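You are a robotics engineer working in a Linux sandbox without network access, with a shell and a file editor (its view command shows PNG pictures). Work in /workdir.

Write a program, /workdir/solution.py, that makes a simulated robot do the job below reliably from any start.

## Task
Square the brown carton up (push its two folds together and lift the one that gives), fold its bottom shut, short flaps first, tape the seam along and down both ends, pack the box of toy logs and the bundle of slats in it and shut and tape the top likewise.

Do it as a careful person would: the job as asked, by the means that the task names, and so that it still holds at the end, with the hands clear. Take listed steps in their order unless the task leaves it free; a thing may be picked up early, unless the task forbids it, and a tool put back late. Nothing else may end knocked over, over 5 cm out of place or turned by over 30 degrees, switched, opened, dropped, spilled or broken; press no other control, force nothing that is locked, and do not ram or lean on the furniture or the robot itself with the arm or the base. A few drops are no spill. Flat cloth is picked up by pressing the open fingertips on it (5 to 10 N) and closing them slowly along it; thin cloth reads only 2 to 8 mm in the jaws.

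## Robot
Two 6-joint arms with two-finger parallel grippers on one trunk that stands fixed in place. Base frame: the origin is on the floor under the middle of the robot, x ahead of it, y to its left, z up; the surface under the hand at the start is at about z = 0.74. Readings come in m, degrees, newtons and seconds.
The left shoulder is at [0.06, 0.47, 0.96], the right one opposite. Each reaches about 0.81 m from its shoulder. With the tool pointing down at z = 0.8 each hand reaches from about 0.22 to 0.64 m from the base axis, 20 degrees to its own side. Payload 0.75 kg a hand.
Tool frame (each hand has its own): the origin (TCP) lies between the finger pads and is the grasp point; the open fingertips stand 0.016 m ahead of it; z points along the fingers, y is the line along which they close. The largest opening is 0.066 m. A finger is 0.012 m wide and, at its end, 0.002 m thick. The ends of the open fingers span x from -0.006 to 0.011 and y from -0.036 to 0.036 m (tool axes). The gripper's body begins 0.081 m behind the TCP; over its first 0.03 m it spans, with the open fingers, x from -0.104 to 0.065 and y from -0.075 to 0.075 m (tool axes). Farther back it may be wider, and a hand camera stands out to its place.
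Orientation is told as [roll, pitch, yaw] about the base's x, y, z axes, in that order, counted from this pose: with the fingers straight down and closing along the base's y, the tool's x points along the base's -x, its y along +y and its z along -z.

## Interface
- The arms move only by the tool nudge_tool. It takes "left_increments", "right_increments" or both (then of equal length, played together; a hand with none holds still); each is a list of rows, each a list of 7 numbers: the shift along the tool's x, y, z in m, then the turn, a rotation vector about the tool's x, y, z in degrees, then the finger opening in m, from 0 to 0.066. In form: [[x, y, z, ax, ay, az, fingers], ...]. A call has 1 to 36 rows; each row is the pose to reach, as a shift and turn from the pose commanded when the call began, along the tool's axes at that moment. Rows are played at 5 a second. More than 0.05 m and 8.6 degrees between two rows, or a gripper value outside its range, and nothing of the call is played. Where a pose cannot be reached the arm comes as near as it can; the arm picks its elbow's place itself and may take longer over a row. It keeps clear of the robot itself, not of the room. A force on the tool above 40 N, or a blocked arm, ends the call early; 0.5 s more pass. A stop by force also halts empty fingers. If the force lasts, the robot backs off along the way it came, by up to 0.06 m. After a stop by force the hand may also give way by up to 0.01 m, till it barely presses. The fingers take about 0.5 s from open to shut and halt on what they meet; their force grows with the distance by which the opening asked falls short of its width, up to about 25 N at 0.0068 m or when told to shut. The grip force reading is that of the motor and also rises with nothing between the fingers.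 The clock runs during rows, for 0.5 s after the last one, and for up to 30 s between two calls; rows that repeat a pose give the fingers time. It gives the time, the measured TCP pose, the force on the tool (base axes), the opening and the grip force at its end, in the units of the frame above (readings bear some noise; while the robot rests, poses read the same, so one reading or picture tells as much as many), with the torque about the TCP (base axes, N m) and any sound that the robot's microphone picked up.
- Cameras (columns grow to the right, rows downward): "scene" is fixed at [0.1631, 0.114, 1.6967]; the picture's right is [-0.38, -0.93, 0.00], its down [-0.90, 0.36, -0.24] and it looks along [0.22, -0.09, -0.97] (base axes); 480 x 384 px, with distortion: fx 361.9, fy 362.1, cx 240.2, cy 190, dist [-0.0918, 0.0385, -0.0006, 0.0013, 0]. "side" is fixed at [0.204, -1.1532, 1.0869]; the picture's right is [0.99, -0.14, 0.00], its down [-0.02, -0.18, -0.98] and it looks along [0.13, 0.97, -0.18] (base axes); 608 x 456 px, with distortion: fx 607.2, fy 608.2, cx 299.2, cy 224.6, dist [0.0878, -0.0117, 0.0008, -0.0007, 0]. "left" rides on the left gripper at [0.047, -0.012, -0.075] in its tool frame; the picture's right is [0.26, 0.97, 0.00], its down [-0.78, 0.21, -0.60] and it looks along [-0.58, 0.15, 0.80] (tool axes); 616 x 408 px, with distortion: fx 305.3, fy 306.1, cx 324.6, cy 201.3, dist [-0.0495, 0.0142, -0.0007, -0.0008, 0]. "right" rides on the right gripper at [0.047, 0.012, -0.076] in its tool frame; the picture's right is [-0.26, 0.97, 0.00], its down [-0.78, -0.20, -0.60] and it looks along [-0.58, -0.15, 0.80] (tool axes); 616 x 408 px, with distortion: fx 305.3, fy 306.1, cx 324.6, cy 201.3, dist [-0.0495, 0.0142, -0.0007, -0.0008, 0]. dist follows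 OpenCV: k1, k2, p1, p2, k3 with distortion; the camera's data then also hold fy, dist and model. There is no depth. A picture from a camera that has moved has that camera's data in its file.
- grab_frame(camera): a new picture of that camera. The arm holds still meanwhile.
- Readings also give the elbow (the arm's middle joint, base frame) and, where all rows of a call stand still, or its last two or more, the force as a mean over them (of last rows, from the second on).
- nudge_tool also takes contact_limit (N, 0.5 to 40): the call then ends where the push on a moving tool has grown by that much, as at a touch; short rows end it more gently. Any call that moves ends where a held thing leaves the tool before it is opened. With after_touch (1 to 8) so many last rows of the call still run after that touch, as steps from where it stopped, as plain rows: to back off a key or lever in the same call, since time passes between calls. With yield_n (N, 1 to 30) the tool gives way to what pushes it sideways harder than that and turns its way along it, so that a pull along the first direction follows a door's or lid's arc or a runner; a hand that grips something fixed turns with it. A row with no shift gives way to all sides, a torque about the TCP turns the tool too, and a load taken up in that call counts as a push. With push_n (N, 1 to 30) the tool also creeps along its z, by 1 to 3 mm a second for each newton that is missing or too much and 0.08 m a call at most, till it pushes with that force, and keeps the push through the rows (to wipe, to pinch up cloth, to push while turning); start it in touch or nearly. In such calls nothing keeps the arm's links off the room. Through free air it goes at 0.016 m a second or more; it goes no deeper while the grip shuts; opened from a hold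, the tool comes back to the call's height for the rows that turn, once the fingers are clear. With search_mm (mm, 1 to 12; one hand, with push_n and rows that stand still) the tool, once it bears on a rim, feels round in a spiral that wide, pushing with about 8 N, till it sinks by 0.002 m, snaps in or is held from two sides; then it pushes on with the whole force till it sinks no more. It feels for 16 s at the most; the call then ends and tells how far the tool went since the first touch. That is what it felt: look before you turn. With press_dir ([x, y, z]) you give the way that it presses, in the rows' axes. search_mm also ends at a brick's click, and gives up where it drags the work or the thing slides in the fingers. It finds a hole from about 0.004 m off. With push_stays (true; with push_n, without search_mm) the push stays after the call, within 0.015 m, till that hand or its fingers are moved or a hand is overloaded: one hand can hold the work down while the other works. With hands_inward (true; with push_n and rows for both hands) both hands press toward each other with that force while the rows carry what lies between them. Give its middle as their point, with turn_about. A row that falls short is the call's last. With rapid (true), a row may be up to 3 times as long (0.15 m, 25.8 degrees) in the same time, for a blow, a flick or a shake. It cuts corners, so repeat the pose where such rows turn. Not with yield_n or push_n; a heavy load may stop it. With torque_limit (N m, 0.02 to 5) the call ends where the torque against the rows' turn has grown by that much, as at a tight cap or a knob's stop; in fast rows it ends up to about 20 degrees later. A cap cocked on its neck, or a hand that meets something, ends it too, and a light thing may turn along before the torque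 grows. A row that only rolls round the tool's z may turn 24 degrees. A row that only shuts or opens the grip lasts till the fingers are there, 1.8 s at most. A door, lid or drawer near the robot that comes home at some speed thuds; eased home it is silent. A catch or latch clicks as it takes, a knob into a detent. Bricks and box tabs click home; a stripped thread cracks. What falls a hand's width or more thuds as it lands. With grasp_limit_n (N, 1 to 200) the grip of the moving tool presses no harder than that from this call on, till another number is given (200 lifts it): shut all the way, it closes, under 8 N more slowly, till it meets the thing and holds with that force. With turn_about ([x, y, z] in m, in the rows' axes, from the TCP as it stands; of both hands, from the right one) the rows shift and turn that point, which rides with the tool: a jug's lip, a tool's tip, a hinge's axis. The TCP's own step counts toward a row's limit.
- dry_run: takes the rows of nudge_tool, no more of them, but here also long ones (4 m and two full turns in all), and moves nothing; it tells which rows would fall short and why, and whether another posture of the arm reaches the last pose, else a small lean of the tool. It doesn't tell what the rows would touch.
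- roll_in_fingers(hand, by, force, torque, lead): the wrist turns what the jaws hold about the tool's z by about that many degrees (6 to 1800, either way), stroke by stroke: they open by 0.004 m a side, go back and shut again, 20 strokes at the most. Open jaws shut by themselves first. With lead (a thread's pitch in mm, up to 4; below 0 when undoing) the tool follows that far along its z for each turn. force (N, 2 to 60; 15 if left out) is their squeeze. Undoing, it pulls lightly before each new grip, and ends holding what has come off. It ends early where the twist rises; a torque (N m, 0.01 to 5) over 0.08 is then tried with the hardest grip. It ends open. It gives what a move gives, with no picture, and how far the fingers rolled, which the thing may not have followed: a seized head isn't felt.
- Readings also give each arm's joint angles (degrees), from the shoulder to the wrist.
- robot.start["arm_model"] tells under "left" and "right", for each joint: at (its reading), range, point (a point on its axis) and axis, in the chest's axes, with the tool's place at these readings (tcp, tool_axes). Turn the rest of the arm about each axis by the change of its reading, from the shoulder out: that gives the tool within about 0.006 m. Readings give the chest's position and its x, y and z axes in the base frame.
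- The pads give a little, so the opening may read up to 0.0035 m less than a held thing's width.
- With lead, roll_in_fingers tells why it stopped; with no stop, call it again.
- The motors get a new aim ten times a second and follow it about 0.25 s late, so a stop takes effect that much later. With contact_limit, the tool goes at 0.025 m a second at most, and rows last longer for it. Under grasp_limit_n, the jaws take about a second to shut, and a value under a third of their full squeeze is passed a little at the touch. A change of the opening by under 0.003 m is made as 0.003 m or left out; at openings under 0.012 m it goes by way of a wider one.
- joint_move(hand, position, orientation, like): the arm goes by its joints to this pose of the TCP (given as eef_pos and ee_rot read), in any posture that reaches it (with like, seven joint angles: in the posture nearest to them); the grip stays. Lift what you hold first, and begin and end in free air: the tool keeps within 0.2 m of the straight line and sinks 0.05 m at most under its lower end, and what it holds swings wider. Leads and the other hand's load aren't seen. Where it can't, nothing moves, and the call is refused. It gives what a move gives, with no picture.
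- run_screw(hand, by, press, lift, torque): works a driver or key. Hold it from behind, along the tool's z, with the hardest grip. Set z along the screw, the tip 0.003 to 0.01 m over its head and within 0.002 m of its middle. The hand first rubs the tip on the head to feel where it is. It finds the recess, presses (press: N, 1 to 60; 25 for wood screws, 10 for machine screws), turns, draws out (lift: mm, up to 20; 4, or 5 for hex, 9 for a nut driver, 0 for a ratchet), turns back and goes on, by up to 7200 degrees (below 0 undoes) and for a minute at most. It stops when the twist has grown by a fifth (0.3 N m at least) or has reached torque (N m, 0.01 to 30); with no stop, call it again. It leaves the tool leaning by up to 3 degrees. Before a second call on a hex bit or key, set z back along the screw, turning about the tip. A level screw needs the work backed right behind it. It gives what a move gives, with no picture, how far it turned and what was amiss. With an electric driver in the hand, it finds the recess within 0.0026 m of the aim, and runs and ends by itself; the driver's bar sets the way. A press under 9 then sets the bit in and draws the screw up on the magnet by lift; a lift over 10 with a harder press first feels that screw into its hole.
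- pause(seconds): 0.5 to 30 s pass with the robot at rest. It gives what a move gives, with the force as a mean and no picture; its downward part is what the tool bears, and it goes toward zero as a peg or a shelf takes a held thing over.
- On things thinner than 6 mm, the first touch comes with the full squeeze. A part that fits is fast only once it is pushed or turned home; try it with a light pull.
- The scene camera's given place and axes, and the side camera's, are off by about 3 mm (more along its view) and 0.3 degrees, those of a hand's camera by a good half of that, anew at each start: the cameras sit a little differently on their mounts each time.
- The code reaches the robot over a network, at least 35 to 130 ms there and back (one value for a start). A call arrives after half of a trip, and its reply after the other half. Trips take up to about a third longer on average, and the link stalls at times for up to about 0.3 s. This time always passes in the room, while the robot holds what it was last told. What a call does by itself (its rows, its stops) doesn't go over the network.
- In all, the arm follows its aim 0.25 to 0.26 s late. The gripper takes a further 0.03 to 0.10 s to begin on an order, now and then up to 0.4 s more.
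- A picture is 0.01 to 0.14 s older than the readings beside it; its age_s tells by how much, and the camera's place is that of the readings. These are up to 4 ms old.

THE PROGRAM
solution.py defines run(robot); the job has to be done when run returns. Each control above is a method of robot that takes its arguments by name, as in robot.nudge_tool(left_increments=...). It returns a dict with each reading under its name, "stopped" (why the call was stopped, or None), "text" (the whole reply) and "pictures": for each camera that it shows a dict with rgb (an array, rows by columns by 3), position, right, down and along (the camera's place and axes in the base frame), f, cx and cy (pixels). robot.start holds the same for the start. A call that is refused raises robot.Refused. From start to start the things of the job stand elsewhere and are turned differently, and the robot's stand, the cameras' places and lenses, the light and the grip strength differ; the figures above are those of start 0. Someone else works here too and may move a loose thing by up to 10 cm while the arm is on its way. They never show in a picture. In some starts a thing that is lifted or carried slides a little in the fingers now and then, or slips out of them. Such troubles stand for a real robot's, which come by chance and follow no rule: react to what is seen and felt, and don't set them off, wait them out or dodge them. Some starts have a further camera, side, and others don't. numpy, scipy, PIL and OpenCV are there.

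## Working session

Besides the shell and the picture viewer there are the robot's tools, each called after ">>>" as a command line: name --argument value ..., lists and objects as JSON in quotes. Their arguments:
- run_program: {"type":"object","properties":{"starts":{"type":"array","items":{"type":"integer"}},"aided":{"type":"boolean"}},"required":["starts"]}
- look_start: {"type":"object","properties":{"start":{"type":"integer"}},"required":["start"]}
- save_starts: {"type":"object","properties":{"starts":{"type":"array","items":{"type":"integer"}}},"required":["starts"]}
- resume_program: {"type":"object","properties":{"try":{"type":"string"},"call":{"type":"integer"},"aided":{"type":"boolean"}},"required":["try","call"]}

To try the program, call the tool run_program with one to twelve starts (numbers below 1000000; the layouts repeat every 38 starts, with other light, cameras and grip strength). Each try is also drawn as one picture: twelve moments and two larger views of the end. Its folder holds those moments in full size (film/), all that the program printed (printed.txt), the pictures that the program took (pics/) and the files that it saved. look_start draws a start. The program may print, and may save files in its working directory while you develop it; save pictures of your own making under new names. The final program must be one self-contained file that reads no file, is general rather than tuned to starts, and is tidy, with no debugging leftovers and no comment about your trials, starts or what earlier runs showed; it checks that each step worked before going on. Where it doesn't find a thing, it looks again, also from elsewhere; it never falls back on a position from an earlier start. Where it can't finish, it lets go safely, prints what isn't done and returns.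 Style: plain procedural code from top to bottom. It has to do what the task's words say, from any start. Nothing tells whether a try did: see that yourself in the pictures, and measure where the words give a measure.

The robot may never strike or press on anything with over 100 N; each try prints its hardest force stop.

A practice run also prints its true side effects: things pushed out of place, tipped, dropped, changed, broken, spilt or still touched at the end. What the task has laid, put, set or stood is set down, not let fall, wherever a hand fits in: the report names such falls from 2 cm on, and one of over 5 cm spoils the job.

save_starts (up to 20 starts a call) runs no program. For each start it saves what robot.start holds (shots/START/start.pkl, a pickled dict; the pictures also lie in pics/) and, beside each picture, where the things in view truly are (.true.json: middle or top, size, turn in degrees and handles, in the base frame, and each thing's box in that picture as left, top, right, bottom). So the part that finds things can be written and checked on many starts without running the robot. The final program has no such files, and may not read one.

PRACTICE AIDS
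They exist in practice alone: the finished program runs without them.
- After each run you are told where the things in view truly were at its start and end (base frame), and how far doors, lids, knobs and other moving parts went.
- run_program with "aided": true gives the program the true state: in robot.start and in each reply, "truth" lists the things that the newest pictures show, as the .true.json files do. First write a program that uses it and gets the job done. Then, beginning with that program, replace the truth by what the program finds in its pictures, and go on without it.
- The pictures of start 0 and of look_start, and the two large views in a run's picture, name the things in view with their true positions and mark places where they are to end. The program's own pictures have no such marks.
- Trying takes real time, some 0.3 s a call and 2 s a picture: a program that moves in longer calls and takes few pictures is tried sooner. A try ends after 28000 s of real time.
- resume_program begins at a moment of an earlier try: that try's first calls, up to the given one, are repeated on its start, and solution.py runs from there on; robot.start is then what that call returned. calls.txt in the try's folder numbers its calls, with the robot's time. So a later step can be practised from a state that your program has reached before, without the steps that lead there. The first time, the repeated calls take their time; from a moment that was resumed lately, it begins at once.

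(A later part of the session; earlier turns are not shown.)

View /workdir/runs/102_start27/film.png

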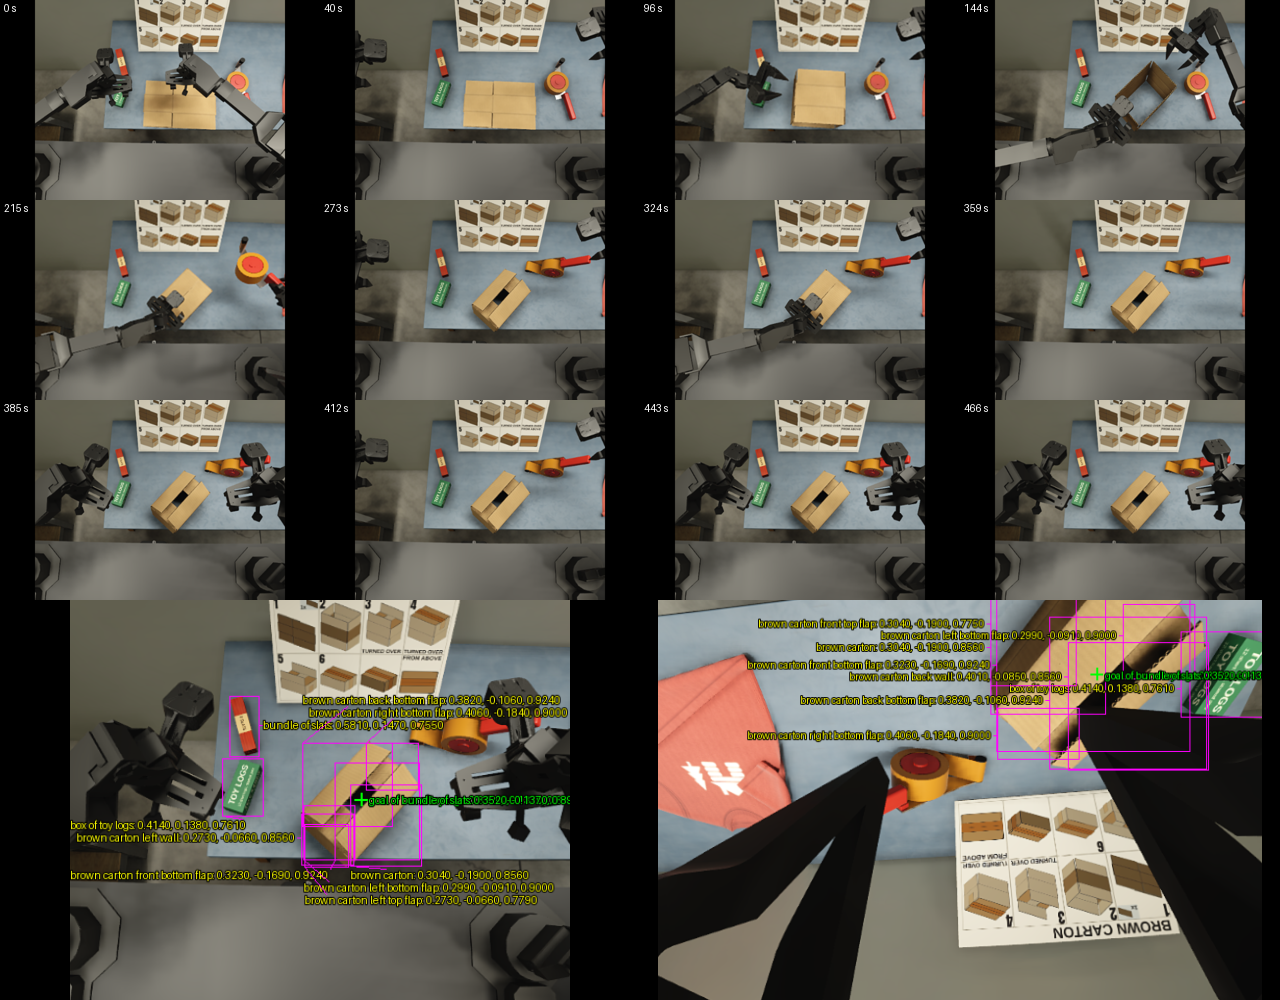

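```bash
cd /workdir && wc -l src/*.py && cat src/core.py
```

```text
   347 src/core.py
   296 src/core_h1.py
   335 src/core_k1.py
   342 src/core_m1.py
   344 src/core_n1.py
   252 src/core_old.py
   201 src/dev.py
   131 src/dev_h1.py
   142 src/dev_i1.py
   181 src/dev_l1.py
   198 src/dev_m1.py
   133 src/dev_old.py
   278 src/find.py
   157 src/find_i1.py
   247 src/find_k1.py
   254 src/find_l1.py
   270 src/find_m1.py
   685 src/job.py
   274 src/job_h1.py
   440 src/job_i1.py
   582 src/job_j1.py
   621 src/job_k1.py
   621 src/job_l1.py
   664 src/job_m1.py
   678 src/job_n1.py
   153 src/see.py
   153 src/see_m1.py
   164 src/see_old.py
  9143 total
from collections import namedtuple
from itertools import product

import cv2
import numpy as np
from scipy.optimize import minimize
from scipy.spatial.transform import Rotation as Rot

HANDS = ("left", "right")
CAMERAS = ("scene", *HANDS)
SIDE = {"left": -1, "right": 1}
X, Y, UP = np.eye(3)
TOOL_DOWN = np.diag([-1.0, 1.0, -1.0])
TOOL_IN_WRIST = np.array([[0.0, 0.0, 1.0], [0.0, 1.0, 0.0], [-1.0, 0.0, 0.0]])
UPPER_ARM, UPPER_BEND, FOREARM, HAND = 0.3059, 11.23, 0.3, 0.1997
JOINT_LOW = np.array([-175, -104, 13, -173, -103, -173])
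JOINT_HIGH = np.array([175, 69, 176, 173, 124, 173])
NEUTRAL = (10.0, -5.0, 95.0, 0.0, 80.0, 0.0)
OPEN = 0.066
FINGER_POINTS = np.array([(0.0025 + x * (0.0055 + 0.38 * up), y * (0.035 + 0.2 * up), 0.016 - up)
                          for up in np.linspace(0, 0.068, 12) for x in (-1, 1) for y in (-1, -0.7, 0.7, 1)])
BODY_POINTS = np.array([(x, y, z) for xs, ys, zs in (((0.064,), (-0.03, 0, 0.03), (-0.06,)),
                                                     ((-0.03, 0.03), (-0.075, -0.025, 0.025, 0.075), (-0.081, -0.14)),
                                                     ((-0.104, -0.07, 0.065), (-0.025, 0.025), (-0.078, -0.115)),
                                                     ((-0.035, 0.035), (-0.035, 0.035), (-0.2,)))
                        for x in xs for y in ys for z in zs])
HAND_POINTS = np.vstack([FINGER_POINTS, BODY_POINTS])
SLACK = np.array([0.17, 0.3, 0.48, 0.15, 0.27, 0.2])
SAG = np.array([[0, 0, 0], [1.055, 0.754, 0.181], [0, 0.401, 0.035], [0, 0, 0.545], [0, 0, 0.29], [0, 0, 0]])
LOAD_SAG = np.array([0, 1.15, 0.5, 3.5, 2.3, 3.0])
SOFTNESS = np.array([0.26, 0.3, 0.18, 0.7, 0.2, 3.0])
DECK = (np.array([0, 0, 0.655]), np.eye(3), np.array([0.384, 1.3, 0.4]))
S = {}


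class Unfinished(Exception):
    pass


def unit(v):
    return np.asarray(v, float) / np.linalg.norm(v)


def turn(axis, degrees):
    return cv2.Rodrigues(unit(axis) * np.radians(degrees))[0]


def level(heading):
    return np.array([np.cos(np.radians(heading)), np.sin(np.radians(heading)), 0.0])


def heading_of(v):
    return float(np.degrees(np.arctan2(v[1], v[0])))


def wrap(angle, period=360):
    return (angle + period / 2) % period - period / 2


def aim(heading, dip, roll=0.0):
    """Tool axes with the fingers pointing along heading, dip degrees below the horizon."""
    return turn(UP, heading) @ turn(Y, dip - 90) @ TOOL_DOWN @ turn(UP, roll)


def shoulder(h):
    return np.array([0.06, -0.47 * SIDE[h], 0.96])


def links(h, q):
    """The axes of the six joints, the directions of upper arm, forearm and hand, and the tool's axes."""
    s = SIDE[h]
    waist = turn(UP, s * q[0])
    fore = waist @ turn(Y, q[1] + q[2] - 90) @ turn(X, s * q[3])
    hand = fore @ turn(Y, q[4]) @ turn(X, s * q[5])
    joints = np.array([s * UP, waist[:, 1], waist[:, 1], s * fore[:, 0], fore[:, 1], s * hand[:, 0]])
    return joints, np.array([waist @ turn(Y, q[1] + UPPER_BEND) @ UP, fore[:, 0], hand[:, 0]]), hand @ TOOL_IN_WRIST


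def forward(h, q):
    _, limbs, axes = links(h, q)
    return shoulder(h) + np.array([UPPER_ARM, FOREARM, HAND]) @ limbs, axes


def sag(h, q):
    """By how many degrees each joint gives under the weight of the arm and of what the hand carries."""
    joints, limbs, axes = links(h, q)
    levers = SAG @ limbs
    if S["load"][h] is not None:
        from_wrist = HAND * limbs[2] + axes @ S["load"][h]
        from_elbow = from_wrist + FOREARM * limbs[1]
        from_shoulder = from_elbow + UPPER_ARM * limbs[0]
        levers += LOAD_SAG[:, None] * np.array([from_shoulder] * 2 + [from_elbow] + [from_wrist] * 3)
    return np.sum(joints * np.cross(UP, levers), axis=1)


def strain(h, q, push):
    """By how many degrees each joint has to be led on for the tool to push with the given force."""
    joints, limbs, _ = links(h, q)
    levers = np.cumsum((np.array([[UPPER_ARM], [FOREARM], [HAND]]) * limbs)[::-1], axis=0)[[2, 2, 1, 0, 0, 0]]
    return SOFTNESS * np.sum(joints * np.cross(levers, push), axis=1)


def inverse(h, p, axes, near):
    """Joint angles for a tool pose, nearest to the given ones; None if the arm is too short."""
    s = SIDE[h]
    w = p - HAND * axes[:, 2] - shoulder(h)
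    d = np.linalg.norm(w)
    if d >= UPPER_ARM + FOREARM:
        return None
    lift = np.degrees(np.arcsin(w[2] / d) + np.arccos((UPPER_ARM ** 2 + d * d - FOREARM ** 2) / (2 * UPPER_ARM * d)))
    bend = np.degrees(np.arccos((UPPER_ARM ** 2 + FOREARM ** 2 - d * d) / (2 * UPPER_ARM * FOREARM)))
    arm = [s * heading_of(w), 90 - lift - UPPER_BEND, 180 - bend + UPPER_BEND]
    m = (turn(UP, s * arm[0]) @ turn(Y, arm[1] + arm[2] - 90)).T @ axes @ TOOL_IN_WRIST.T
    a, b, c = np.degrees([np.arctan2(m[1, 0], -m[2, 0]), np.arccos(np.clip(m[0, 0], -1, 1)), np.arctan2(m[0, 1], m[0, 2])])
    ways = [np.array(arm + [s * a, b, s * c]), np.array(arm + [s * a + 180, -b, s * c + 180])]
    ways = sorted((near + wrap(q - near) for q in ways), key=lambda q: np.abs(q - near).sum())
    return ways[0] if within(h, ways[0]) or abs(near[4]) > 20 else wrap(ways[1])


def note(reply):
    """Keeps a reply's readings, with the tool poses corrected by the joints' offsets."""
    for h in HANDS:
        if h + "_eef_pos" in reply:
            axes = Rot.from_euler("xyz", reply[h + "_ee_rot"], degrees=True).as_matrix() @ TOOL_DOWN
            S["read"][h] = (np.array(reply[h + "_eef_pos"]), axes)
            S["joints"][h] = np.delete(reply[h + "_joint angles"], 2)
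            S["at"][h] = true_pose(h, S["read"][h], S["joints"][h], S["offset"][h])
            S["force"][h] = np.array(reply[h + "_ft_force"])
            S["width"][h] = reply[h + "_gripper_width"]
    S["heard"] += reply.get("heard", "")
    S["views"] = None
    return reply


def true_pose(h, read, joints, offset):
    (p0, r0), (p1, r1) = forward(h, joints), forward(h, joints + offset)
    return read[0] + p1 - p0, r1 @ r0.T @ read[1]


def begin(robot):
    S.update(robot=robot, read={}, at={}, joints={}, force={}, width={}, heard="", things=dict(deck=[DECK]), places={}, cast={},
             packed=[], way_back=None, mount={camera: np.zeros(6) for camera in CAMERAS},
             offset={h: np.zeros(6) for h in HANDS}, lead={h: np.zeros(6) for h in HANDS},
             grip={h: OPEN for h in HANDS}, push={h: np.zeros(3) for h in HANDS}, load={h: None for h in HANDS})
    note(robot.start)
    S["sent"] = dict(S["read"])
    S["goal"] = dict(S["joints"])
    S["cmd"] = dict(S["at"])


def set_offsets(h, offset):
    S["goal"][h] = S["goal"][h] + offset - S["offset"][h]
    S["offset"][h] = np.array(offset, float)
    S["cmd"][h] = forward(h, S["goal"][h])
    S["at"][h] = true_pose(h, S["read"][h], S["joints"][h], S["offset"][h])


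def between(a, b, t):
    swing = Rot.from_matrix(a[1].T @ b[1]).as_rotvec()
    return (a[0] + (b[0] - a[0]) * t, a[1] @ Rot.from_rotvec(swing * t).as_matrix(),
            *(u + (v - u) * t for u, v in zip(a[2:], b[2:])))


def gap(a, b):
    return np.linalg.norm(b[0] - a[0]), np.degrees(Rot.from_matrix(a[1].T @ b[1]).magnitude())


def within(h, q):
    return q is not None and np.all(JOINT_LOW < q - S["offset"][h]) and np.all(q - S["offset"][h] < JOINT_HIGH)


def plan_rows(h, poses):
    """Turns true poses into rows of (joints, lead against the joints' friction, pose to send, opening)."""
    q, lead, rows = S["goal"][h], S["lead"][h], []
    for p, axes, grip, push in poses:
        new = inverse(h, p, axes, q)
        if not within(h, new):
            raise Unfinished(f"the {h} hand can't reach {np.round(p, 3)}")
        give = sag(h, new)
        slack = SLACK + np.eye(6)[1] * 0.6 * abs(give[1])
        lead = np.clip(lead + 8 * (new - q), -slack, slack)
        q = new
        rows.append((q, lead, forward(h, q - S["offset"][h] - give + lead + strain(h, q, push)), grip, push))
    return rows


def play(rows):
    """Plays planned rows and keeps track of where the command lies afterwards."""
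    for k in range(0, len(next(iter(rows.values()))), 36):
        part = {h: r[k:k + 36] for h, r in rows.items()}
        args = {}
        for h, r in part.items():
            p0, r0 = S["sent"][h]
            args[h + "_increments"] = [
                [*map(float, r0.T @ (p - p0)), *map(float, Rot.from_matrix(r0.T @ axes).as_rotvec(degrees=True)),
                 float(np.clip(grip, 0, OPEN))] for _, _, (p, axes), grip, _ in r]
        reply = note(S["robot"].nudge_tool(**args))
        behind = max(gap(S["at"][h], forward(h, r[-1][0]))[0] for h, r in part.items())
        short = [h for h in part if any(key.startswith(h + " hand out of reach") for key in reply)]
        if reply["stopped"] or short and behind > 0.011:
            for h in HANDS if reply["stopped"] else part:
                rest_at(h, S["joints"][h] + S["offset"][h])
            raise Unfinished(reply["stopped"] or f"the {short[0]} arm falls short")
        for h, r in part.items():
            S["goal"][h], S["lead"][h], S["sent"][h], S["grip"][h], S["push"][h] = r[-1]
            S["cmd"][h] = forward(h, S["goal"][h])
            S["goal"][h] = inverse(h, *S["cmd"][h], S["joints"][h] + S["offset"][h])
        for h in short:
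            rest_at(h, S["joints"][h] + S["offset"][h])


def rest_at(h, q):
    """Notes that the command lies where it holds the arm at these true joint angles."""
    S["goal"][h], S["cmd"][h], S["sent"][h] = q, forward(h, q), forward(h, q - S["offset"][h] - sag(h, q))
    S["lead"][h], S["push"][h] = np.zeros(6), np.zeros(3)


def move(left=None, right=None, step=0.03, swing=7.0):
    """Takes one or both hands along straight lines through (position, axes[, opening[, push]]) poses."""
    paths = {h: [p] if isinstance(p, tuple) else list(p) for h, p in zip(HANDS, (left, right)) if p is not None}
    last = {h: (*S["cmd"][h], S["grip"][h], S["push"][h]) for h in paths}
    poses = {h: [] for h in paths}
    for k in range(max(map(len, paths.values()))):
        goal = {}
        for h, path in paths.items():
            w = path[min(k, len(path) - 1)]
            w = (*w, None, np.zeros(3)) if len(w) == 2 else (*w, np.zeros(3))[:4]
            goal[h] = tuple(old if new is None else np.asarray(new, float) for old, new in zip(last[h], w))
        n = max(int(max(np.divide(gap(last[h], goal[h]), (step, swing)).max(),
                        np.linalg.norm(goal[h][3] - last[h][3]) / 8) - 1e-6) + 1 for h in paths)
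        for h in paths:
            poses[h] += [between(last[h], goal[h], (i + 1) / n) for i in range(n)]
        last = goal
    rows = {h: plan_rows(h, poses[h]) for h in paths}
    for h in rows:
        sent = [S["sent"][h]] + [row[2] for row in rows[h]]
        if step > 0.002 and any(d > 0.048 or a > 8.4 for d, a in map(gap, sent, sent[1:])):
            return move(left, right, 0.7 * step, 0.7 * swing)
    play(rows)


def follow(h, q, poses):
    """The joint angles along a path begun in posture q, or None where a joint leaves its range or has to race."""
    way, last = [q], poses[0]
    for pose in poses[1:]:
        d, a = gap(last, pose)
        n = int(max(d / 0.02, a / 6)) + 1
        for i in range(n):
            way.append(inverse(h, *between(last[:2], pose[:2], (i + 1) / n), way[-1]))
            if not within(h, way[-1]) or np.abs(way[-1] - way[-2]).max() > 45:
                return None
        last = pose
    return np.array(way)


def posture(h, poses, spare=0.5):
    """The joint angles at the first pose from which the arm gets through the others best, or None."""
    q = inverse(h, *poses[0][:2], np.zeros(6))
    options = []
    for start in [] if q is None else (q, wrap(q * [1, 1, 1, 1, -1, 1] + [0, 0, 0, 180, 0, 180])):
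        way = follow(h, start, poses) if within(h, start) else None
        if way is not None:
            room = np.minimum(way - S["offset"][h] - JOINT_LOW, JOINT_HIGH - way + S["offset"][h])
            if room.min() > spare:
                cost = np.abs(start - S["goal"][h]).max() - 8 * min(room[:, 3:].min(), 25) + 60 * (start[4] < 0)
                options.append((cost, start))
    return min(options, key=lambda option: option[0])[1] if options else None


def reaches(h, poses, spare=0.5):
    return posture(h, poses, spare) is not None


def first_reachable(h, paths, spare):
    for path in paths:
        if reaches(h, path, spare):
            return path
    raise Unfinished(f"the {h} hand can't get to its work")


def glide(h, q):
    """Turns all joints evenly to these angles."""
    steps = int(np.abs(q - S["goal"][h]).max() / 6) + 2
    move(**{h: [forward(h, angles) for angles in np.linspace(S["goal"][h], q, steps)[1:]]}, step=0.04, swing=8)


def swing_to(h, q):
    """Takes an arm by its joints to these joint angles; tells whether the robot found a way."""
    p, axes = forward(h, q - S["offset"][h] - sag(h, q))
    try:
        reply = note(S["robot"].joint_move(
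            hand=h, position=p.tolist(), like=np.insert(q, 2, 0).tolist(),
            orientation=Rot.from_matrix(axes @ TOOL_DOWN).as_euler("xyz", degrees=True).tolist()))
    except S["robot"].Refused:
        return False
    if reply["stopped"]:
        for hand in HANDS:
            rest_at(hand, S["joints"][hand] + S["offset"][hand])
        raise Unfinished(reply["stopped"])
    rest_at(h, q)
    return True


def jump(h, *poses):
    """Takes a hand through free air to the first pose, in a posture that suits the ones to follow."""
    q = posture(h, poses)
    if q is None:
        raise Unfinished(f"the {h} hand can't reach {np.round(poses[0][0], 3)} and go on from there")
    way = follow(h, S["goal"][h], [S["cmd"][h], poses[0]])
    if way is not None and np.abs(way[-1] - q).max() < 1 and np.abs(np.diff(way, axis=0)).max() < 20:
        move(**{h: poses[0]}, step=0.04, swing=8)
    elif swing_to(h, q) or swing_to(h, np.array(NEUTRAL)) and swing_to(h, q):
        move(**{h: poses[0]})
    else:
        raise Unfinished(f"the {h} arm finds no way to {np.round(poses[0][0], 3)}")


def hand_points(poses):
    return np.concatenate([pose[0] + HAND_POINTS @ pose[1].T for pose in poses])


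def clearance(points, *without):
    """How near the points come to the things that have been seen."""
    return min((np.abs((points - centre) @ axes) - size / 2).max(axis=1).min()
               for name, boxes in S["things"].items() if name not in without for centre, axes, size in boxes)


def at(point, axes, part, *opening):
    """The tool pose that brings a part of the hand, given in the tool's axes, to a point."""
    return (point - axes @ part, axes, *opening)


def where(h, part):
    return S["at"][h][0] + S["at"][h][1] @ part


def shifted(pose, by):
    return (pose[0] + by, *pose[1:])


def pressing(pose, newtons):
    return (*pose[:3], -UP * newtons)


def both(path, **options):
    """Moves both hands along the path that a function gives for each."""
    move(**{h: path(h) for h in HANDS}, **options)
```

```bash
cd /workdir && cat src/see.py
```

```text
LEAFLET_GUESS = np.array([0.68, -0.08, 0.87])
LEAFLET_AXES = np.array([-Y, unit([0.6, 0, 1]), unit([-1, 0, 0.6])]).T
LEAFLET_VIEWS = ((-25, -25, 148, 76, 83, -26), (50, -30, 150, -100, 30, 15), (39, 7, 150, -18, -52, 71),
                 (46, 11, 61, -8, 82, 15))
LOOKOUTS = ({"left": (np.array([0.36, 0.27, 1.18]), aim(-85, 87), OPEN), "right": (np.array([0.46, -0.39, 1.15]), aim(105, 82), OPEN)},
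            {"left": (np.array([0.42, 0.40, 1.12]), aim(-75, 84), OPEN), "right": (np.array([0.38, -0.55, 1.12]), aim(85, 88), OPEN)},
            {"left": (np.array([0.3, 0.14, 1.15]), aim(-25, 85), OPEN), "right": (np.array([0.28, -0.28, 1.18]), aim(10, 88), OPEN)})
ERROR_SPREAD = np.array(([1, 0.25, 0.3, 3, 1, 1.7] + [0.0017] * 3 + [0.17] * 3) * 2
                        + [0.003, 0.003, 0.005] + [0.3] * 3 + [0.1, 0.3, 0.3])


def arm_corners(h):
    """Points round the hand and round the forearm."""
    limbs = links(h, S["joints"][h] + S["offset"][h])[1]
    ends = shoulder(h) + np.cumsum([UPPER_ARM * limbs[0], FOREARM * limbs[1]], axis=0)
    return hand_points([S["at"][h]]), (ends[:, None] + 0.06 * np.vstack([np.eye(3), -np.eye(3)])).reshape(-1, 3)


def look(camera):
    """A new picture, freed of distortion, with the readings that its camera's place depends on."""
    picture = S["robot"].grab_frame(camera=camera)["pictures"][camera]
    lens = np.array([[picture["f"], 0, picture["cx"]], [0, picture["fy"], picture["cy"]], [0, 0, 1]])
    view = dict(camera=camera, lens=lens, rgb=cv2.undistort(picture["rgb"], lens, np.array(picture["dist"], float)),
                told=(np.array(picture["position"]), np.array([picture[k] for k in ("right", "down", "along")]).T),
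                arm=(S["read"].get(camera), S["joints"].get(camera)),
                robot=[corners for h in HANDS if h != camera for corners in arm_corners(h)])
    view["place"] = camera_place(view, S["offset"].get(camera), S["mount"][camera])
    return view


def camera_place(view, offset, mount):
    position, axes = view["told"]
    if view["camera"] in HANDS:
        read, joints = view["arm"]
        tool = true_pose(view["camera"], read, joints, offset)
        error = tool[1] @ read[1].T
        position, axes = tool[0] + error @ (position - read[0]), error @ axes
    return position + axes @ mount[:3], axes @ Rot.from_rotvec(mount[3:], degrees=True).as_matrix()


def project(view, points):
    d = (points - view["place"][0]) @ view["place"][1]
    return d[..., :2] / np.maximum(d[..., 2:], 0.005) * np.diag(view["lens"])[:2] + view["lens"][:2, 2]


def rectify(view, image, points):
    """What a picture shows at a grid of points."""
    return cv2.remap(image, project(view, points).astype(np.float32), None, cv2.INTER_LINEAR)


def leaflet_features(view):
    """Features of the print, found in a frontal view: their rays in the camera's axes, and their descriptors."""
    def on_leaflet(cells):
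        return LEAFLET_GUESS + (cells - [400, 300]) * [0.001, -0.001] @ LEAFLET_AXES[:, :2].T
    grey = cv2.cvtColor(view["rgb"], cv2.COLOR_RGB2GRAY)
    frontal = rectify(view, grey, on_leaflet(np.dstack(np.meshgrid(np.arange(800), np.arange(600)))))
    keys, descriptors = cv2.SIFT_create(contrastThreshold=0.03).detectAndCompute(frontal, None)
    cells = np.array([key.pt for key in keys]).reshape(-1, 2)
    rays = (on_leaflet(cells) - view["place"][0]) @ view["place"][1]
    return cells, rays / rays[:, 2:], descriptors


def shared_features(a, b):
    """The rays of the features that two views have in common, or None."""
    if min(len(a[0]), len(b[0])) < 20:
        return None
    pairs = np.array([(m.queryIdx, m.trainIdx) for m, n in cv2.BFMatcher().knnMatch(a[2], b[2], k=2)
                      if m.distance < 0.75 * n.distance])
    if len(pairs) < 20:
        return None
    good = cv2.findHomography(a[0][pairs[:, 0]], b[0][pairs[:, 1]], cv2.RANSAC, 2.0)[1].ravel() > 0
    return (a[1][pairs[good, 0]], b[1][pairs[good, 1]]) if good.sum() >= 20 else None


def fit_errors(views):
    """Finds the joints' offsets and the cameras' mounting errors that make all views of the leaflet agree."""
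    features = [leaflet_features(view) for view in views]
    shared = {(i, j): shared_features(features[i], features[j]) for i in range(len(views)) for j in range(i)}
    shared = {pair: rays for pair, rays in shared.items() if rays}
    if not shared:
        return False

    def unpack(x):
        e = x * ERROR_SPREAD
        normal = unit(LEAFLET_AXES @ [e[31], e[32], 1])
        return (dict(left=e[:6], right=e[12:18]), dict(left=e[6:12], right=e[18:24], scene=e[24:30]),
                (normal, normal @ LEAFLET_GUESS + e[30]))

    def misfits(x):
        offset, mount, (normal, distance) = unpack(x)
        places = [camera_place(view, offset.get(view["camera"]), mount[view["camera"]]) for view in views]
        out = []
        for pair, rays in shared.items():
            spots, blur = [], 0
            for k, ray in zip(pair, rays):
                ray = ray @ places[k][1].T
                depth = ((distance - normal @ places[k][0]) / (ray @ normal))[:, None]
                spots.append(places[k][0] + depth * ray)
                blur = blur + (depth / views[k]["lens"][0, 0]) ** 2
            out.append(((spots[0] - spots[1]) @ LEAFLET_AXES[:, :2] / np.sqrt(blur)).ravel())
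        return np.concatenate(out)

    x = np.zeros(len(ERROR_SPREAD))
    for tolerance in (100, 30, 10, 3, 1, 0.5, 0.5, 0.5):
        misfit = misfits(x)
        slopes = np.array([misfits(x + step) - misfit for step in np.eye(len(x)) * 1e-4]).T / 1e-4
        weighted = slopes.T / (1 + (misfit / tolerance) ** 2) / (4 * tolerance) ** 2
        x -= np.linalg.solve(weighted @ slopes + np.eye(len(x)), weighted @ misfit + x)
    offset, S["mount"], (normal, distance) = unpack(x)
    S["_cal"] = (np.median(np.abs(misfit)), {k: len(r[0]) for k, r in shared.items()}, x)
    for h in HANDS:
        set_offsets(h, offset[h])
    spots = []
    for (k, _), (rays, _) in shared.items():
        position, axes = camera_place(views[k], offset.get(views[k]["camera"]), S["mount"][views[k]["camera"]])
        rays = rays @ axes.T
        spots += list(position + rays * ((distance - normal @ position) / (rays @ normal))[:, None])
    across = unit(np.cross(UP, normal))
    axes = np.array([across, np.cross(normal, across), normal]).T
    middle = axes @ np.percentile(spots @ axes, [0.5, 99.5], axis=0).mean(axis=0)
    S["things"]["leaflet"] = [(middle - 0.05 * normal, axes, np.array([0.44, 0.33, 0.1]))]
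    used = [views[k]["camera"] for k in set(np.ravel(list(shared)))]
    return min(map(used.count, HANDS)) >= 3 and np.median(np.abs(misfit)) < 0.6


def calibrate():
    """Looks at the leaflet from several postures to learn how far the readings are off."""
    views = []
    for h in HANDS:
        move(**{h: (np.array([0.36, -0.42 * SIDE[h], 1.12]), aim(0, 80))}, step=0.04, swing=8)
    for nod in (0, 6):
        views.append(look("scene"))
        for h in HANDS:
            for q in LEAFLET_VIEWS:
                if swing_to(h, np.add(q, [0, 0, 0, 0, nod, 0.0])):
                    views.append(look(h))
            jump(h, LOOKOUTS[0][h])
        if fit_errors(views):
            return
    raise Unfinished("the cameras don't show the leaflet well enough to calibrate the arms")


def survey(lookout=LOOKOUTS[0]):
    """Pictures from all cameras, with the hands clear of the work."""
    for h in HANDS:
        if gap(S["cmd"][h], lookout[h])[0] > 0.002:
            jump(h, lookout[h])
        if gap(S["cmd"][h], S["at"][h])[0] > 0.007:
            swing_to(h, S["goal"][h])
    S["views"] = S["views"] or [look(camera) for camera in CAMERAS]
    return S["views"]
```

```bash
cd /workdir && cat src/find.py
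```

```text
TABLE = 0.74
TABLE_CELLS = np.dstack([*np.meshgrid(np.linspace(0.15, 0.8, 131), np.linspace(-0.62, 0.38, 201), indexing="ij"),
                         np.full((131, 201), TABLE)])
MATERIALS = ("card", "red", "green")
LOGS, SLATS, GUN = "box of toy logs", "bundle of slats", "tape gun"
SIZES = {LOGS: (0.125, 0.052, 0.042), SLATS: (0.15, 0.032, 0.03)}
INVERTED, UPRIGHT = 162, 92
FLAP_ANGLES = ((0, 0, 0), (-16, -16, 0), (0, 0, 55), (50, 50, 87), (90, 90, 90))
Carton = namedtuple("Carton", "point heading wall flaps parts")


def ramp(x, low, high):
    return np.clip((x - low) / (high - low), 0, 1)


def tints(rgb):
    """How warm, how green and how bright each pixel is."""
    smooth = cv2.GaussianBlur(rgb.astype(np.float32), (0, 0), 0.6)
    r, g, b = np.moveaxis(np.log(smooth + 4), -1, 0)
    return r - b, g - (r + b) / 2, smooth.max(axis=-1)


def note_casts(views):
    """Learns from the blue table how each camera tinges its pictures."""
    for view in views:
        warm, green, bright = (rectify(view, image, TABLE_CELLS[34:80, 20:160]) for image in tints(view["rgb"]))
        plain = (bright > 0.35 * np.percentile(bright, 95)) & (np.abs(green) < 0.12)
        plain &= warm < np.percentile(warm[plain], 20) + 0.1
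        S["cast"][view["camera"]] = np.median(warm[plain]), np.median(green[plain])


def materials(view):
    """How much each pixel looks like the table and like each of the materials, from 0 to 1."""
    if "materials" not in view:
        warm, green, bright = tints(view["rgb"])
        warm, green = warm - S["cast"][view["camera"]][0], green - S["cast"][view["camera"]][1]
        view["materials"] = dict(table=ramp(warm, 0.28, 0.1) * ramp(np.abs(green), 0.16, 0.08) * ramp(bright, 25, 45),
                                 card=ramp(warm, 0.4, 0.62) * ramp(green, -0.1, -0.02) * ramp(bright, 18, 30),
                                 red=ramp(warm, 0.35, 0.6) * ramp(green, -0.06, -0.16) * ramp(bright, 14, 24),
                                 green=ramp(warm, 0.6, 0.4) * ramp(green, 0.12, 0.24) * ramp(bright, 14, 24))
        for corners in view["robot"]:
            cv2.fillConvexPoly(view["materials"]["table"], cv2.convexHull(project(view, corners).astype(np.int32)), 0)
    return view["materials"]


def evidence(view, material):
    """How much each pixel speaks for or against a part of that material covering it; the rarer red counts for more."""
    if material not in view:
        shares = materials(view)
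        others = sum(shares[name] for name in MATERIALS if name != material)
        votes = 1.15 * shares[material] - 0.85 * shares["table"] - 0.35 * np.minimum(others, 1) - 0.15
        view[material] = votes * (2.5 if material == "red" else 1)
    return view[material]


def block(xs, ys, zs):
    return np.array([(x, y, z) for x in xs for y in ys for z in zs]) / 1000


def drum(x, y, radius, zs):
    return np.array([(x, y, z) + radius * level(angle) for angle in range(0, 360, 18) for z in zs]) / 1000


def placed(parts, point, axes):
    return [(material, point + corners @ axes.T) for material, corners in parts]


def on_table(parts, x, y, heading):
    return placed(parts, np.array([x, y, TABLE]), turn(UP, heading))


# A thing is a list of convex parts (material, corners), given in its own axes.
GUN_PARTS = [("red", block((-61, 66), (-12, 10), (-17, 17))), ("card", drum(132, 24, 55, (-24, 24))),
             ("red", drum(132, 24, 37, (23, 25))),
             ("card", np.array([(x, y, z) for x, y in ((180, 51), (240, -29)) for z in (-24, 24)]) / 1000)]
PARTS = {LOGS: [("green", block((-62.5, 62.5), (-26, 26), (0, 42)))],
         SLATS: [(material, block(xs, (-16, 16), (0, 30)))
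                 for material, xs in (("red", (-75, -25)), ("card", (-25, 25)), ("red", (25, 75)))],
         GUN: placed(GUN_PARTS, UP * 0.029, np.eye(3))}
# The boxes (middle, turn, size) that the hands stay clear of.
BOUNDS = {**{name: [((0, 0, 0), 0, size)] for name, size in SIZES.items()},
          GUN: [((0.01, 0, -0.005), 0, (0.142, 0.024, 0.048)), ((0.164, -0.015, 0), 0, (0.168, 0.066, 0.058)),
                *(((0.132, 0.024, 0), by, (0.106, 0.044, 0.052)) for by in range(0, 180, 45))]}


def tube_parts(wall):
    """The carton on its side, its short walls risen to that angle."""
    cos, sin, _ = level(wall)
    half, lean, height = 105 + 3 * sin, 140 * cos, 8 + 138 * sin
    ring = [(half, 2), (half - lean, height), (-half - lean, height), (-half, 2)]
    return [("card", np.array([(x, y, z) for x, z in (ring[k - 1], ring[k]) for y in (-115.5, 115.5)]) / 1000)
            for k in range(4)]


def carton_parts(top, wall, front, back, ends):
    """The carton on end, its walls that high, its upper flaps turned in by these angles."""
    short = 73 * level(wall)
    ring = [108 * X + short, -108 * X + short, -108 * X - short, 108 * X - short]
    parts = [np.array(ring) + 4 * UP] if top == UPRIGHT else []
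    for a, b, angle in zip(ring, ring[1:] + ring[:1], (front, ends, back, ends)):
        flap = 71 * (level(angle)[0] * UP + level(angle)[1] * unit(np.cross(UP, b - a)))
        parts += [np.array([a, b, a + top * UP, b + top * UP]), np.array([a, b, a + flap, b + flap]) + top * UP]
    return [("card", corners / 1000) for corners in parts]


def silhouette(view, parts):
    """The materials that the parts would show, numbered from 1, in a window of the picture; and that window."""
    pixels = [project(view, corners) for _, corners in parts]
    size = np.array(view["rgb"].shape[1::-1])
    low = np.clip(np.concatenate(pixels).min(axis=0) - 12, 0, size - 1).astype(int)
    high = np.clip(np.concatenate(pixels).max(axis=0) + 12, low + 1, size).astype(int)
    picture = np.zeros((high - low)[::-1], np.uint8)
    for k in np.argsort([-np.linalg.norm(corners.mean(axis=0) - view["place"][0]) for _, corners in parts]):
        hull = cv2.convexHull(((pixels[k] - low) * 16).astype(np.int32))
        cv2.fillConvexPoly(picture, hull, 1 + MATERIALS.index(parts[k][0]), shift=4)
    return picture, np.s_[low[1]:high[1], low[0]:high[0]]


def search(views, parts, headings, near=None):
    """The few places on the table (x, y, heading), near a point if one is given, where all of the parts get most votes."""
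    rng, planes, probes, best = np.random.default_rng(0), {}, [], []
    for material, corners in parts:
        points = rng.dirichlet(np.full(len(corners), 2 / len(corners)), 60 // len(parts)) @ corners
        probes.append([(point[:2], (material, round(point[2] / 0.02) * 0.02)) for point in points])
    for material, z in {key for part in probes for _, key in part}:
        planes[material, z] = sum(rectify(view, evidence(view, material), TABLE_CELLS + UP * z) for view in views)
    too_far = near is not None and np.linalg.norm(TABLE_CELLS - near, axis=-1) > 0.125
    for heading in headings:
        to_cells = turn(UP, heading)[:2, :2] / 0.005
        votes = [np.mean([np.roll(planes[key], -np.round(to_cells @ xy).astype(int), (0, 1)) for xy, key in part], axis=0)
                 for part in probes]
        votes = np.mean(votes, axis=0) + np.min(votes, axis=0) - 100 * too_far
        best.append((votes.max(), *TABLE_CELLS.reshape(-1, 3)[votes.argmax(), :2], heading))
    return [row[1:] for row in sorted(best, reverse=True)[:5]]


def match(views, parts):
    """How much the pictures speak for the parts being there."""
    total = 0
    for view in views:
        picture, window = silhouette(view, parts)
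        total += sum(evidence(view, material)[window][picture == 1 + MATERIALS.index(material)].sum() for material in dict(parts))
    return total


def fit(views, build, starts, steps, spread):
    """The values for which the parts that build makes of them match the pictures best, sought from the best starts."""
    def cost(x, start):
        return 20 * np.sum((x * steps / spread) ** 2) - match(views, build(*(start + x * steps)))
    results, steps = [], np.array(steps, float)
    for start in sorted(np.array(starts, float), key=lambda start: cost(0, start))[:3]:
        x = np.zeros(len(start))
        for size in (1, -0.4):
            simplex = x + np.vstack([0 * x, size * np.eye(len(x))])
            x = minimize(cost, x, (start,), "Nelder-Mead", options=dict(initial_simplex=simplex, xatol=0.04, fatol=20)).x
        results.append((cost(x, start), start + x * steps))
    return min(results, key=lambda result: result[0])[1]


def borne_out(views, parts):
    """Whether one camera at least shows the parts in their colours, with no bare table on them and no more of them beside."""
    rows = []
    for view in views:
        picture, window = silhouette(view, parts)
        shares = {name: share[window] for name, share in materials(view).items()}
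        own = min(shares[name][picture == 1 + MATERIALS.index(name)].sum() / (np.sum(picture == 1 + MATERIALS.index(name)) + 20)
                  for name in dict(parts))
        rim = (cv2.dilate(picture, np.ones((15, 15))) > 0) & (cv2.dilate(picture, np.ones((7, 7))) == 0)
        rows.append([(picture > 0).sum(), own, shares["table"][picture > 0].sum(), rim.sum(), shares[parts[0][0]][rim].sum()])
    area, own, bare, rim, beside = np.transpose(rows)
    S["_agree"] = np.array(rows)
    return own.max() > 0.6 and bare.sum() < 0.1 * area.sum() and beside.sum() < 0.2 * rim.sum()


def locate(views, parts, headings, last=None):
    """Where on the table (x, y, heading) a thing of known shape is most likely to be, near its last place if that is given."""
    starts = search(views, parts, headings, last and last[0]) + ([(*last[0][:2], last[1])] if last else [])
    return fit(views, lambda *place: on_table(parts, *place), starts, [0.008, 0.008, 5], np.inf)


def find_thing(views, name):
    """The middle of one of the goods or of the gun's handle and its heading, or None."""
    for last in [S["places"][name], None] if name in S["places"] else [None]:
        x, y, heading = locate(views, PARTS[name], range(-90, 270 if name == GUN else 90, 10), last)
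        if borne_out(views, on_table(PARTS[name], x, y, heading)):
            return np.array([x, y, TABLE + (0.029 if name == GUN else SIZES[name][2] / 2)]), heading


def find_carton(views, top=None):
    """The carton as it lies on its side or, given the height of its walls, as it stands; or None."""
    def parts(*form):
        return carton_parts(top, *form) if top else tube_parts(*form)

    def build(x, y, heading, *form):
        return on_table(parts(*form), x, y, heading)
    forms = [(88, *angles) for angles in FLAP_ANGLES] if top else [(2,), (30,), (60,), (85,)]
    steps, spread = ([0.01, 0.01, 5, 6, 8, 8, 8], [1, 1, 360, 6, 4, 4, 4]) if top else ([0.01, 0.01, 5, 8], [1, 1, 360, 20])
    headings = range(40, 220 if top else 141, 10)
    values = fit(views, build, [(*place, *form) for form in forms for place in search(views, parts(*form), headings)], steps, spread)
    if top:
        values = fit(views, build, [(*values[:3], *form) for form in forms], steps, spread)
    if borne_out(views, build(*values)):
        return Carton(np.array([*values[:2], TABLE]), values[2], values[3], values[4:], parts(*values[3:]))


def find_lying(views, box):
    """The carton if it lies on a long wall rather than stands on end, else None."""
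    shapes = [[("card", block((-110, 110), (-half, half), (0, height)))] for half, height in ((82, 149), (75, 163))]
    places = [locate(views, parts, [box[1]], box) for parts in shapes]
    lying, standing = (match(views, on_table(parts, *place)) for parts, place in zip(shapes, places))
    S["_agree"] = lying - standing
    if lying > standing - 600:
        return Carton(np.array([*places[0][:2], TABLE]), places[0][2], 90, None, shapes[0])


def seek(what, find, *args):
    """Looks for a thing from the usual posture and, if need be, from others."""
    for lookout in LOOKOUTS:
        found = find(survey(lookout), *args)
        if found is not None:
            return found
    raise Unfinished(f"the {what} isn't to be seen as it should be")


def seek_carton(top=None):
    S["carton"] = seek("carton", find_carton, top)
    return S["carton"]


def note_thing(name, found):
    """Keeps the place of a thing and boxes round it, for the hands to stay clear of."""
    point, axes = found[0], turn(UP, found[1])
    S["places"][name] = found
    S["things"][name] = [(point + axes @ middle, axes @ turn(UP, by), np.array(size)) for middle, by, size in BOUNDS[name]]
    return found


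def table_front(views):
    """Where the table begins, ahead of the robot."""
    blue = np.median([rectify(view, materials(view)["table"], TABLE_CELLS[:50, 20:160]) for view in views], axis=0).mean(axis=1)
    rise = np.convolve(np.pad(blue, 4, "edge"), np.repeat([1, 0, -1], [4, 1, 4]), "valid")
    return TABLE_CELLS[rise.argmax(), 0, 0]


def seen_inside(views, box, name):
    """Whether the colour of one of the goods shows through the mouth of the carton."""
    material, areas = PARTS[name][0][0], []
    mouth = on_table([(material, block((-92, 92), (-58, 58), (UPRIGHT + 60,)))], *box[0][:2], box[1])
    for view in views:
        picture, window = silhouette(view, mouth)
        pixel = np.linalg.norm(view["place"][0] - box[0] - UP * 0.05) / view["lens"][0, 0]
        areas.append(materials(view)[material][window][picture > 0].sum() * pixel ** 2)
    S["_agree"] = np.array(areas)
    return max(areas) > 0.025 ** 2


def looks_shut(view, lid):
    """Whether the long flaps meet, so that the dark inside doesn't show between them."""
    points = np.array([[spot(lid, along, across, 2) for across in range(-56, 57, 4)] for along in range(-28, 29, 7)])
    bright = np.median(rectify(view, tints(view["rgb"])[2], points), axis=0)
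    S["_agree"] = np.sort(bright[6:-6])[2] / np.percentile([*bright[:6], *bright[-6:]], 30)
    return np.sort(bright[6:-6])[2] > 0.8 * np.percentile([*bright[:6], *bright[-6:]], 30)


def tape_contrast(view, lid, places):
    """How much warmer the line of the seam looks than the card beside it, at these (along, height) places."""
    points = np.array([[spot(lid, along, across, height) for across in (-44, -38, -32, -14, -7, 0, 7, 14, 32, 38, 44)]
                       for along, height in places])
    near, middle, far = (np.median(part, axis=1) for part in np.split(rectify(view, tints(view["rgb"])[0], points), [3, 8], axis=1))
    return np.median([middle - near, middle - far, 0 * middle], axis=0)


def taped_share(views, lid):
    """Along how much of the seam one of the pictures shows tape."""
    seam = [(along, 2) for along in range(-99, 100, 9)]
    return np.mean(np.abs([tape_contrast(view, lid, seam) for view in views]).max(axis=0) > 0.15)
```

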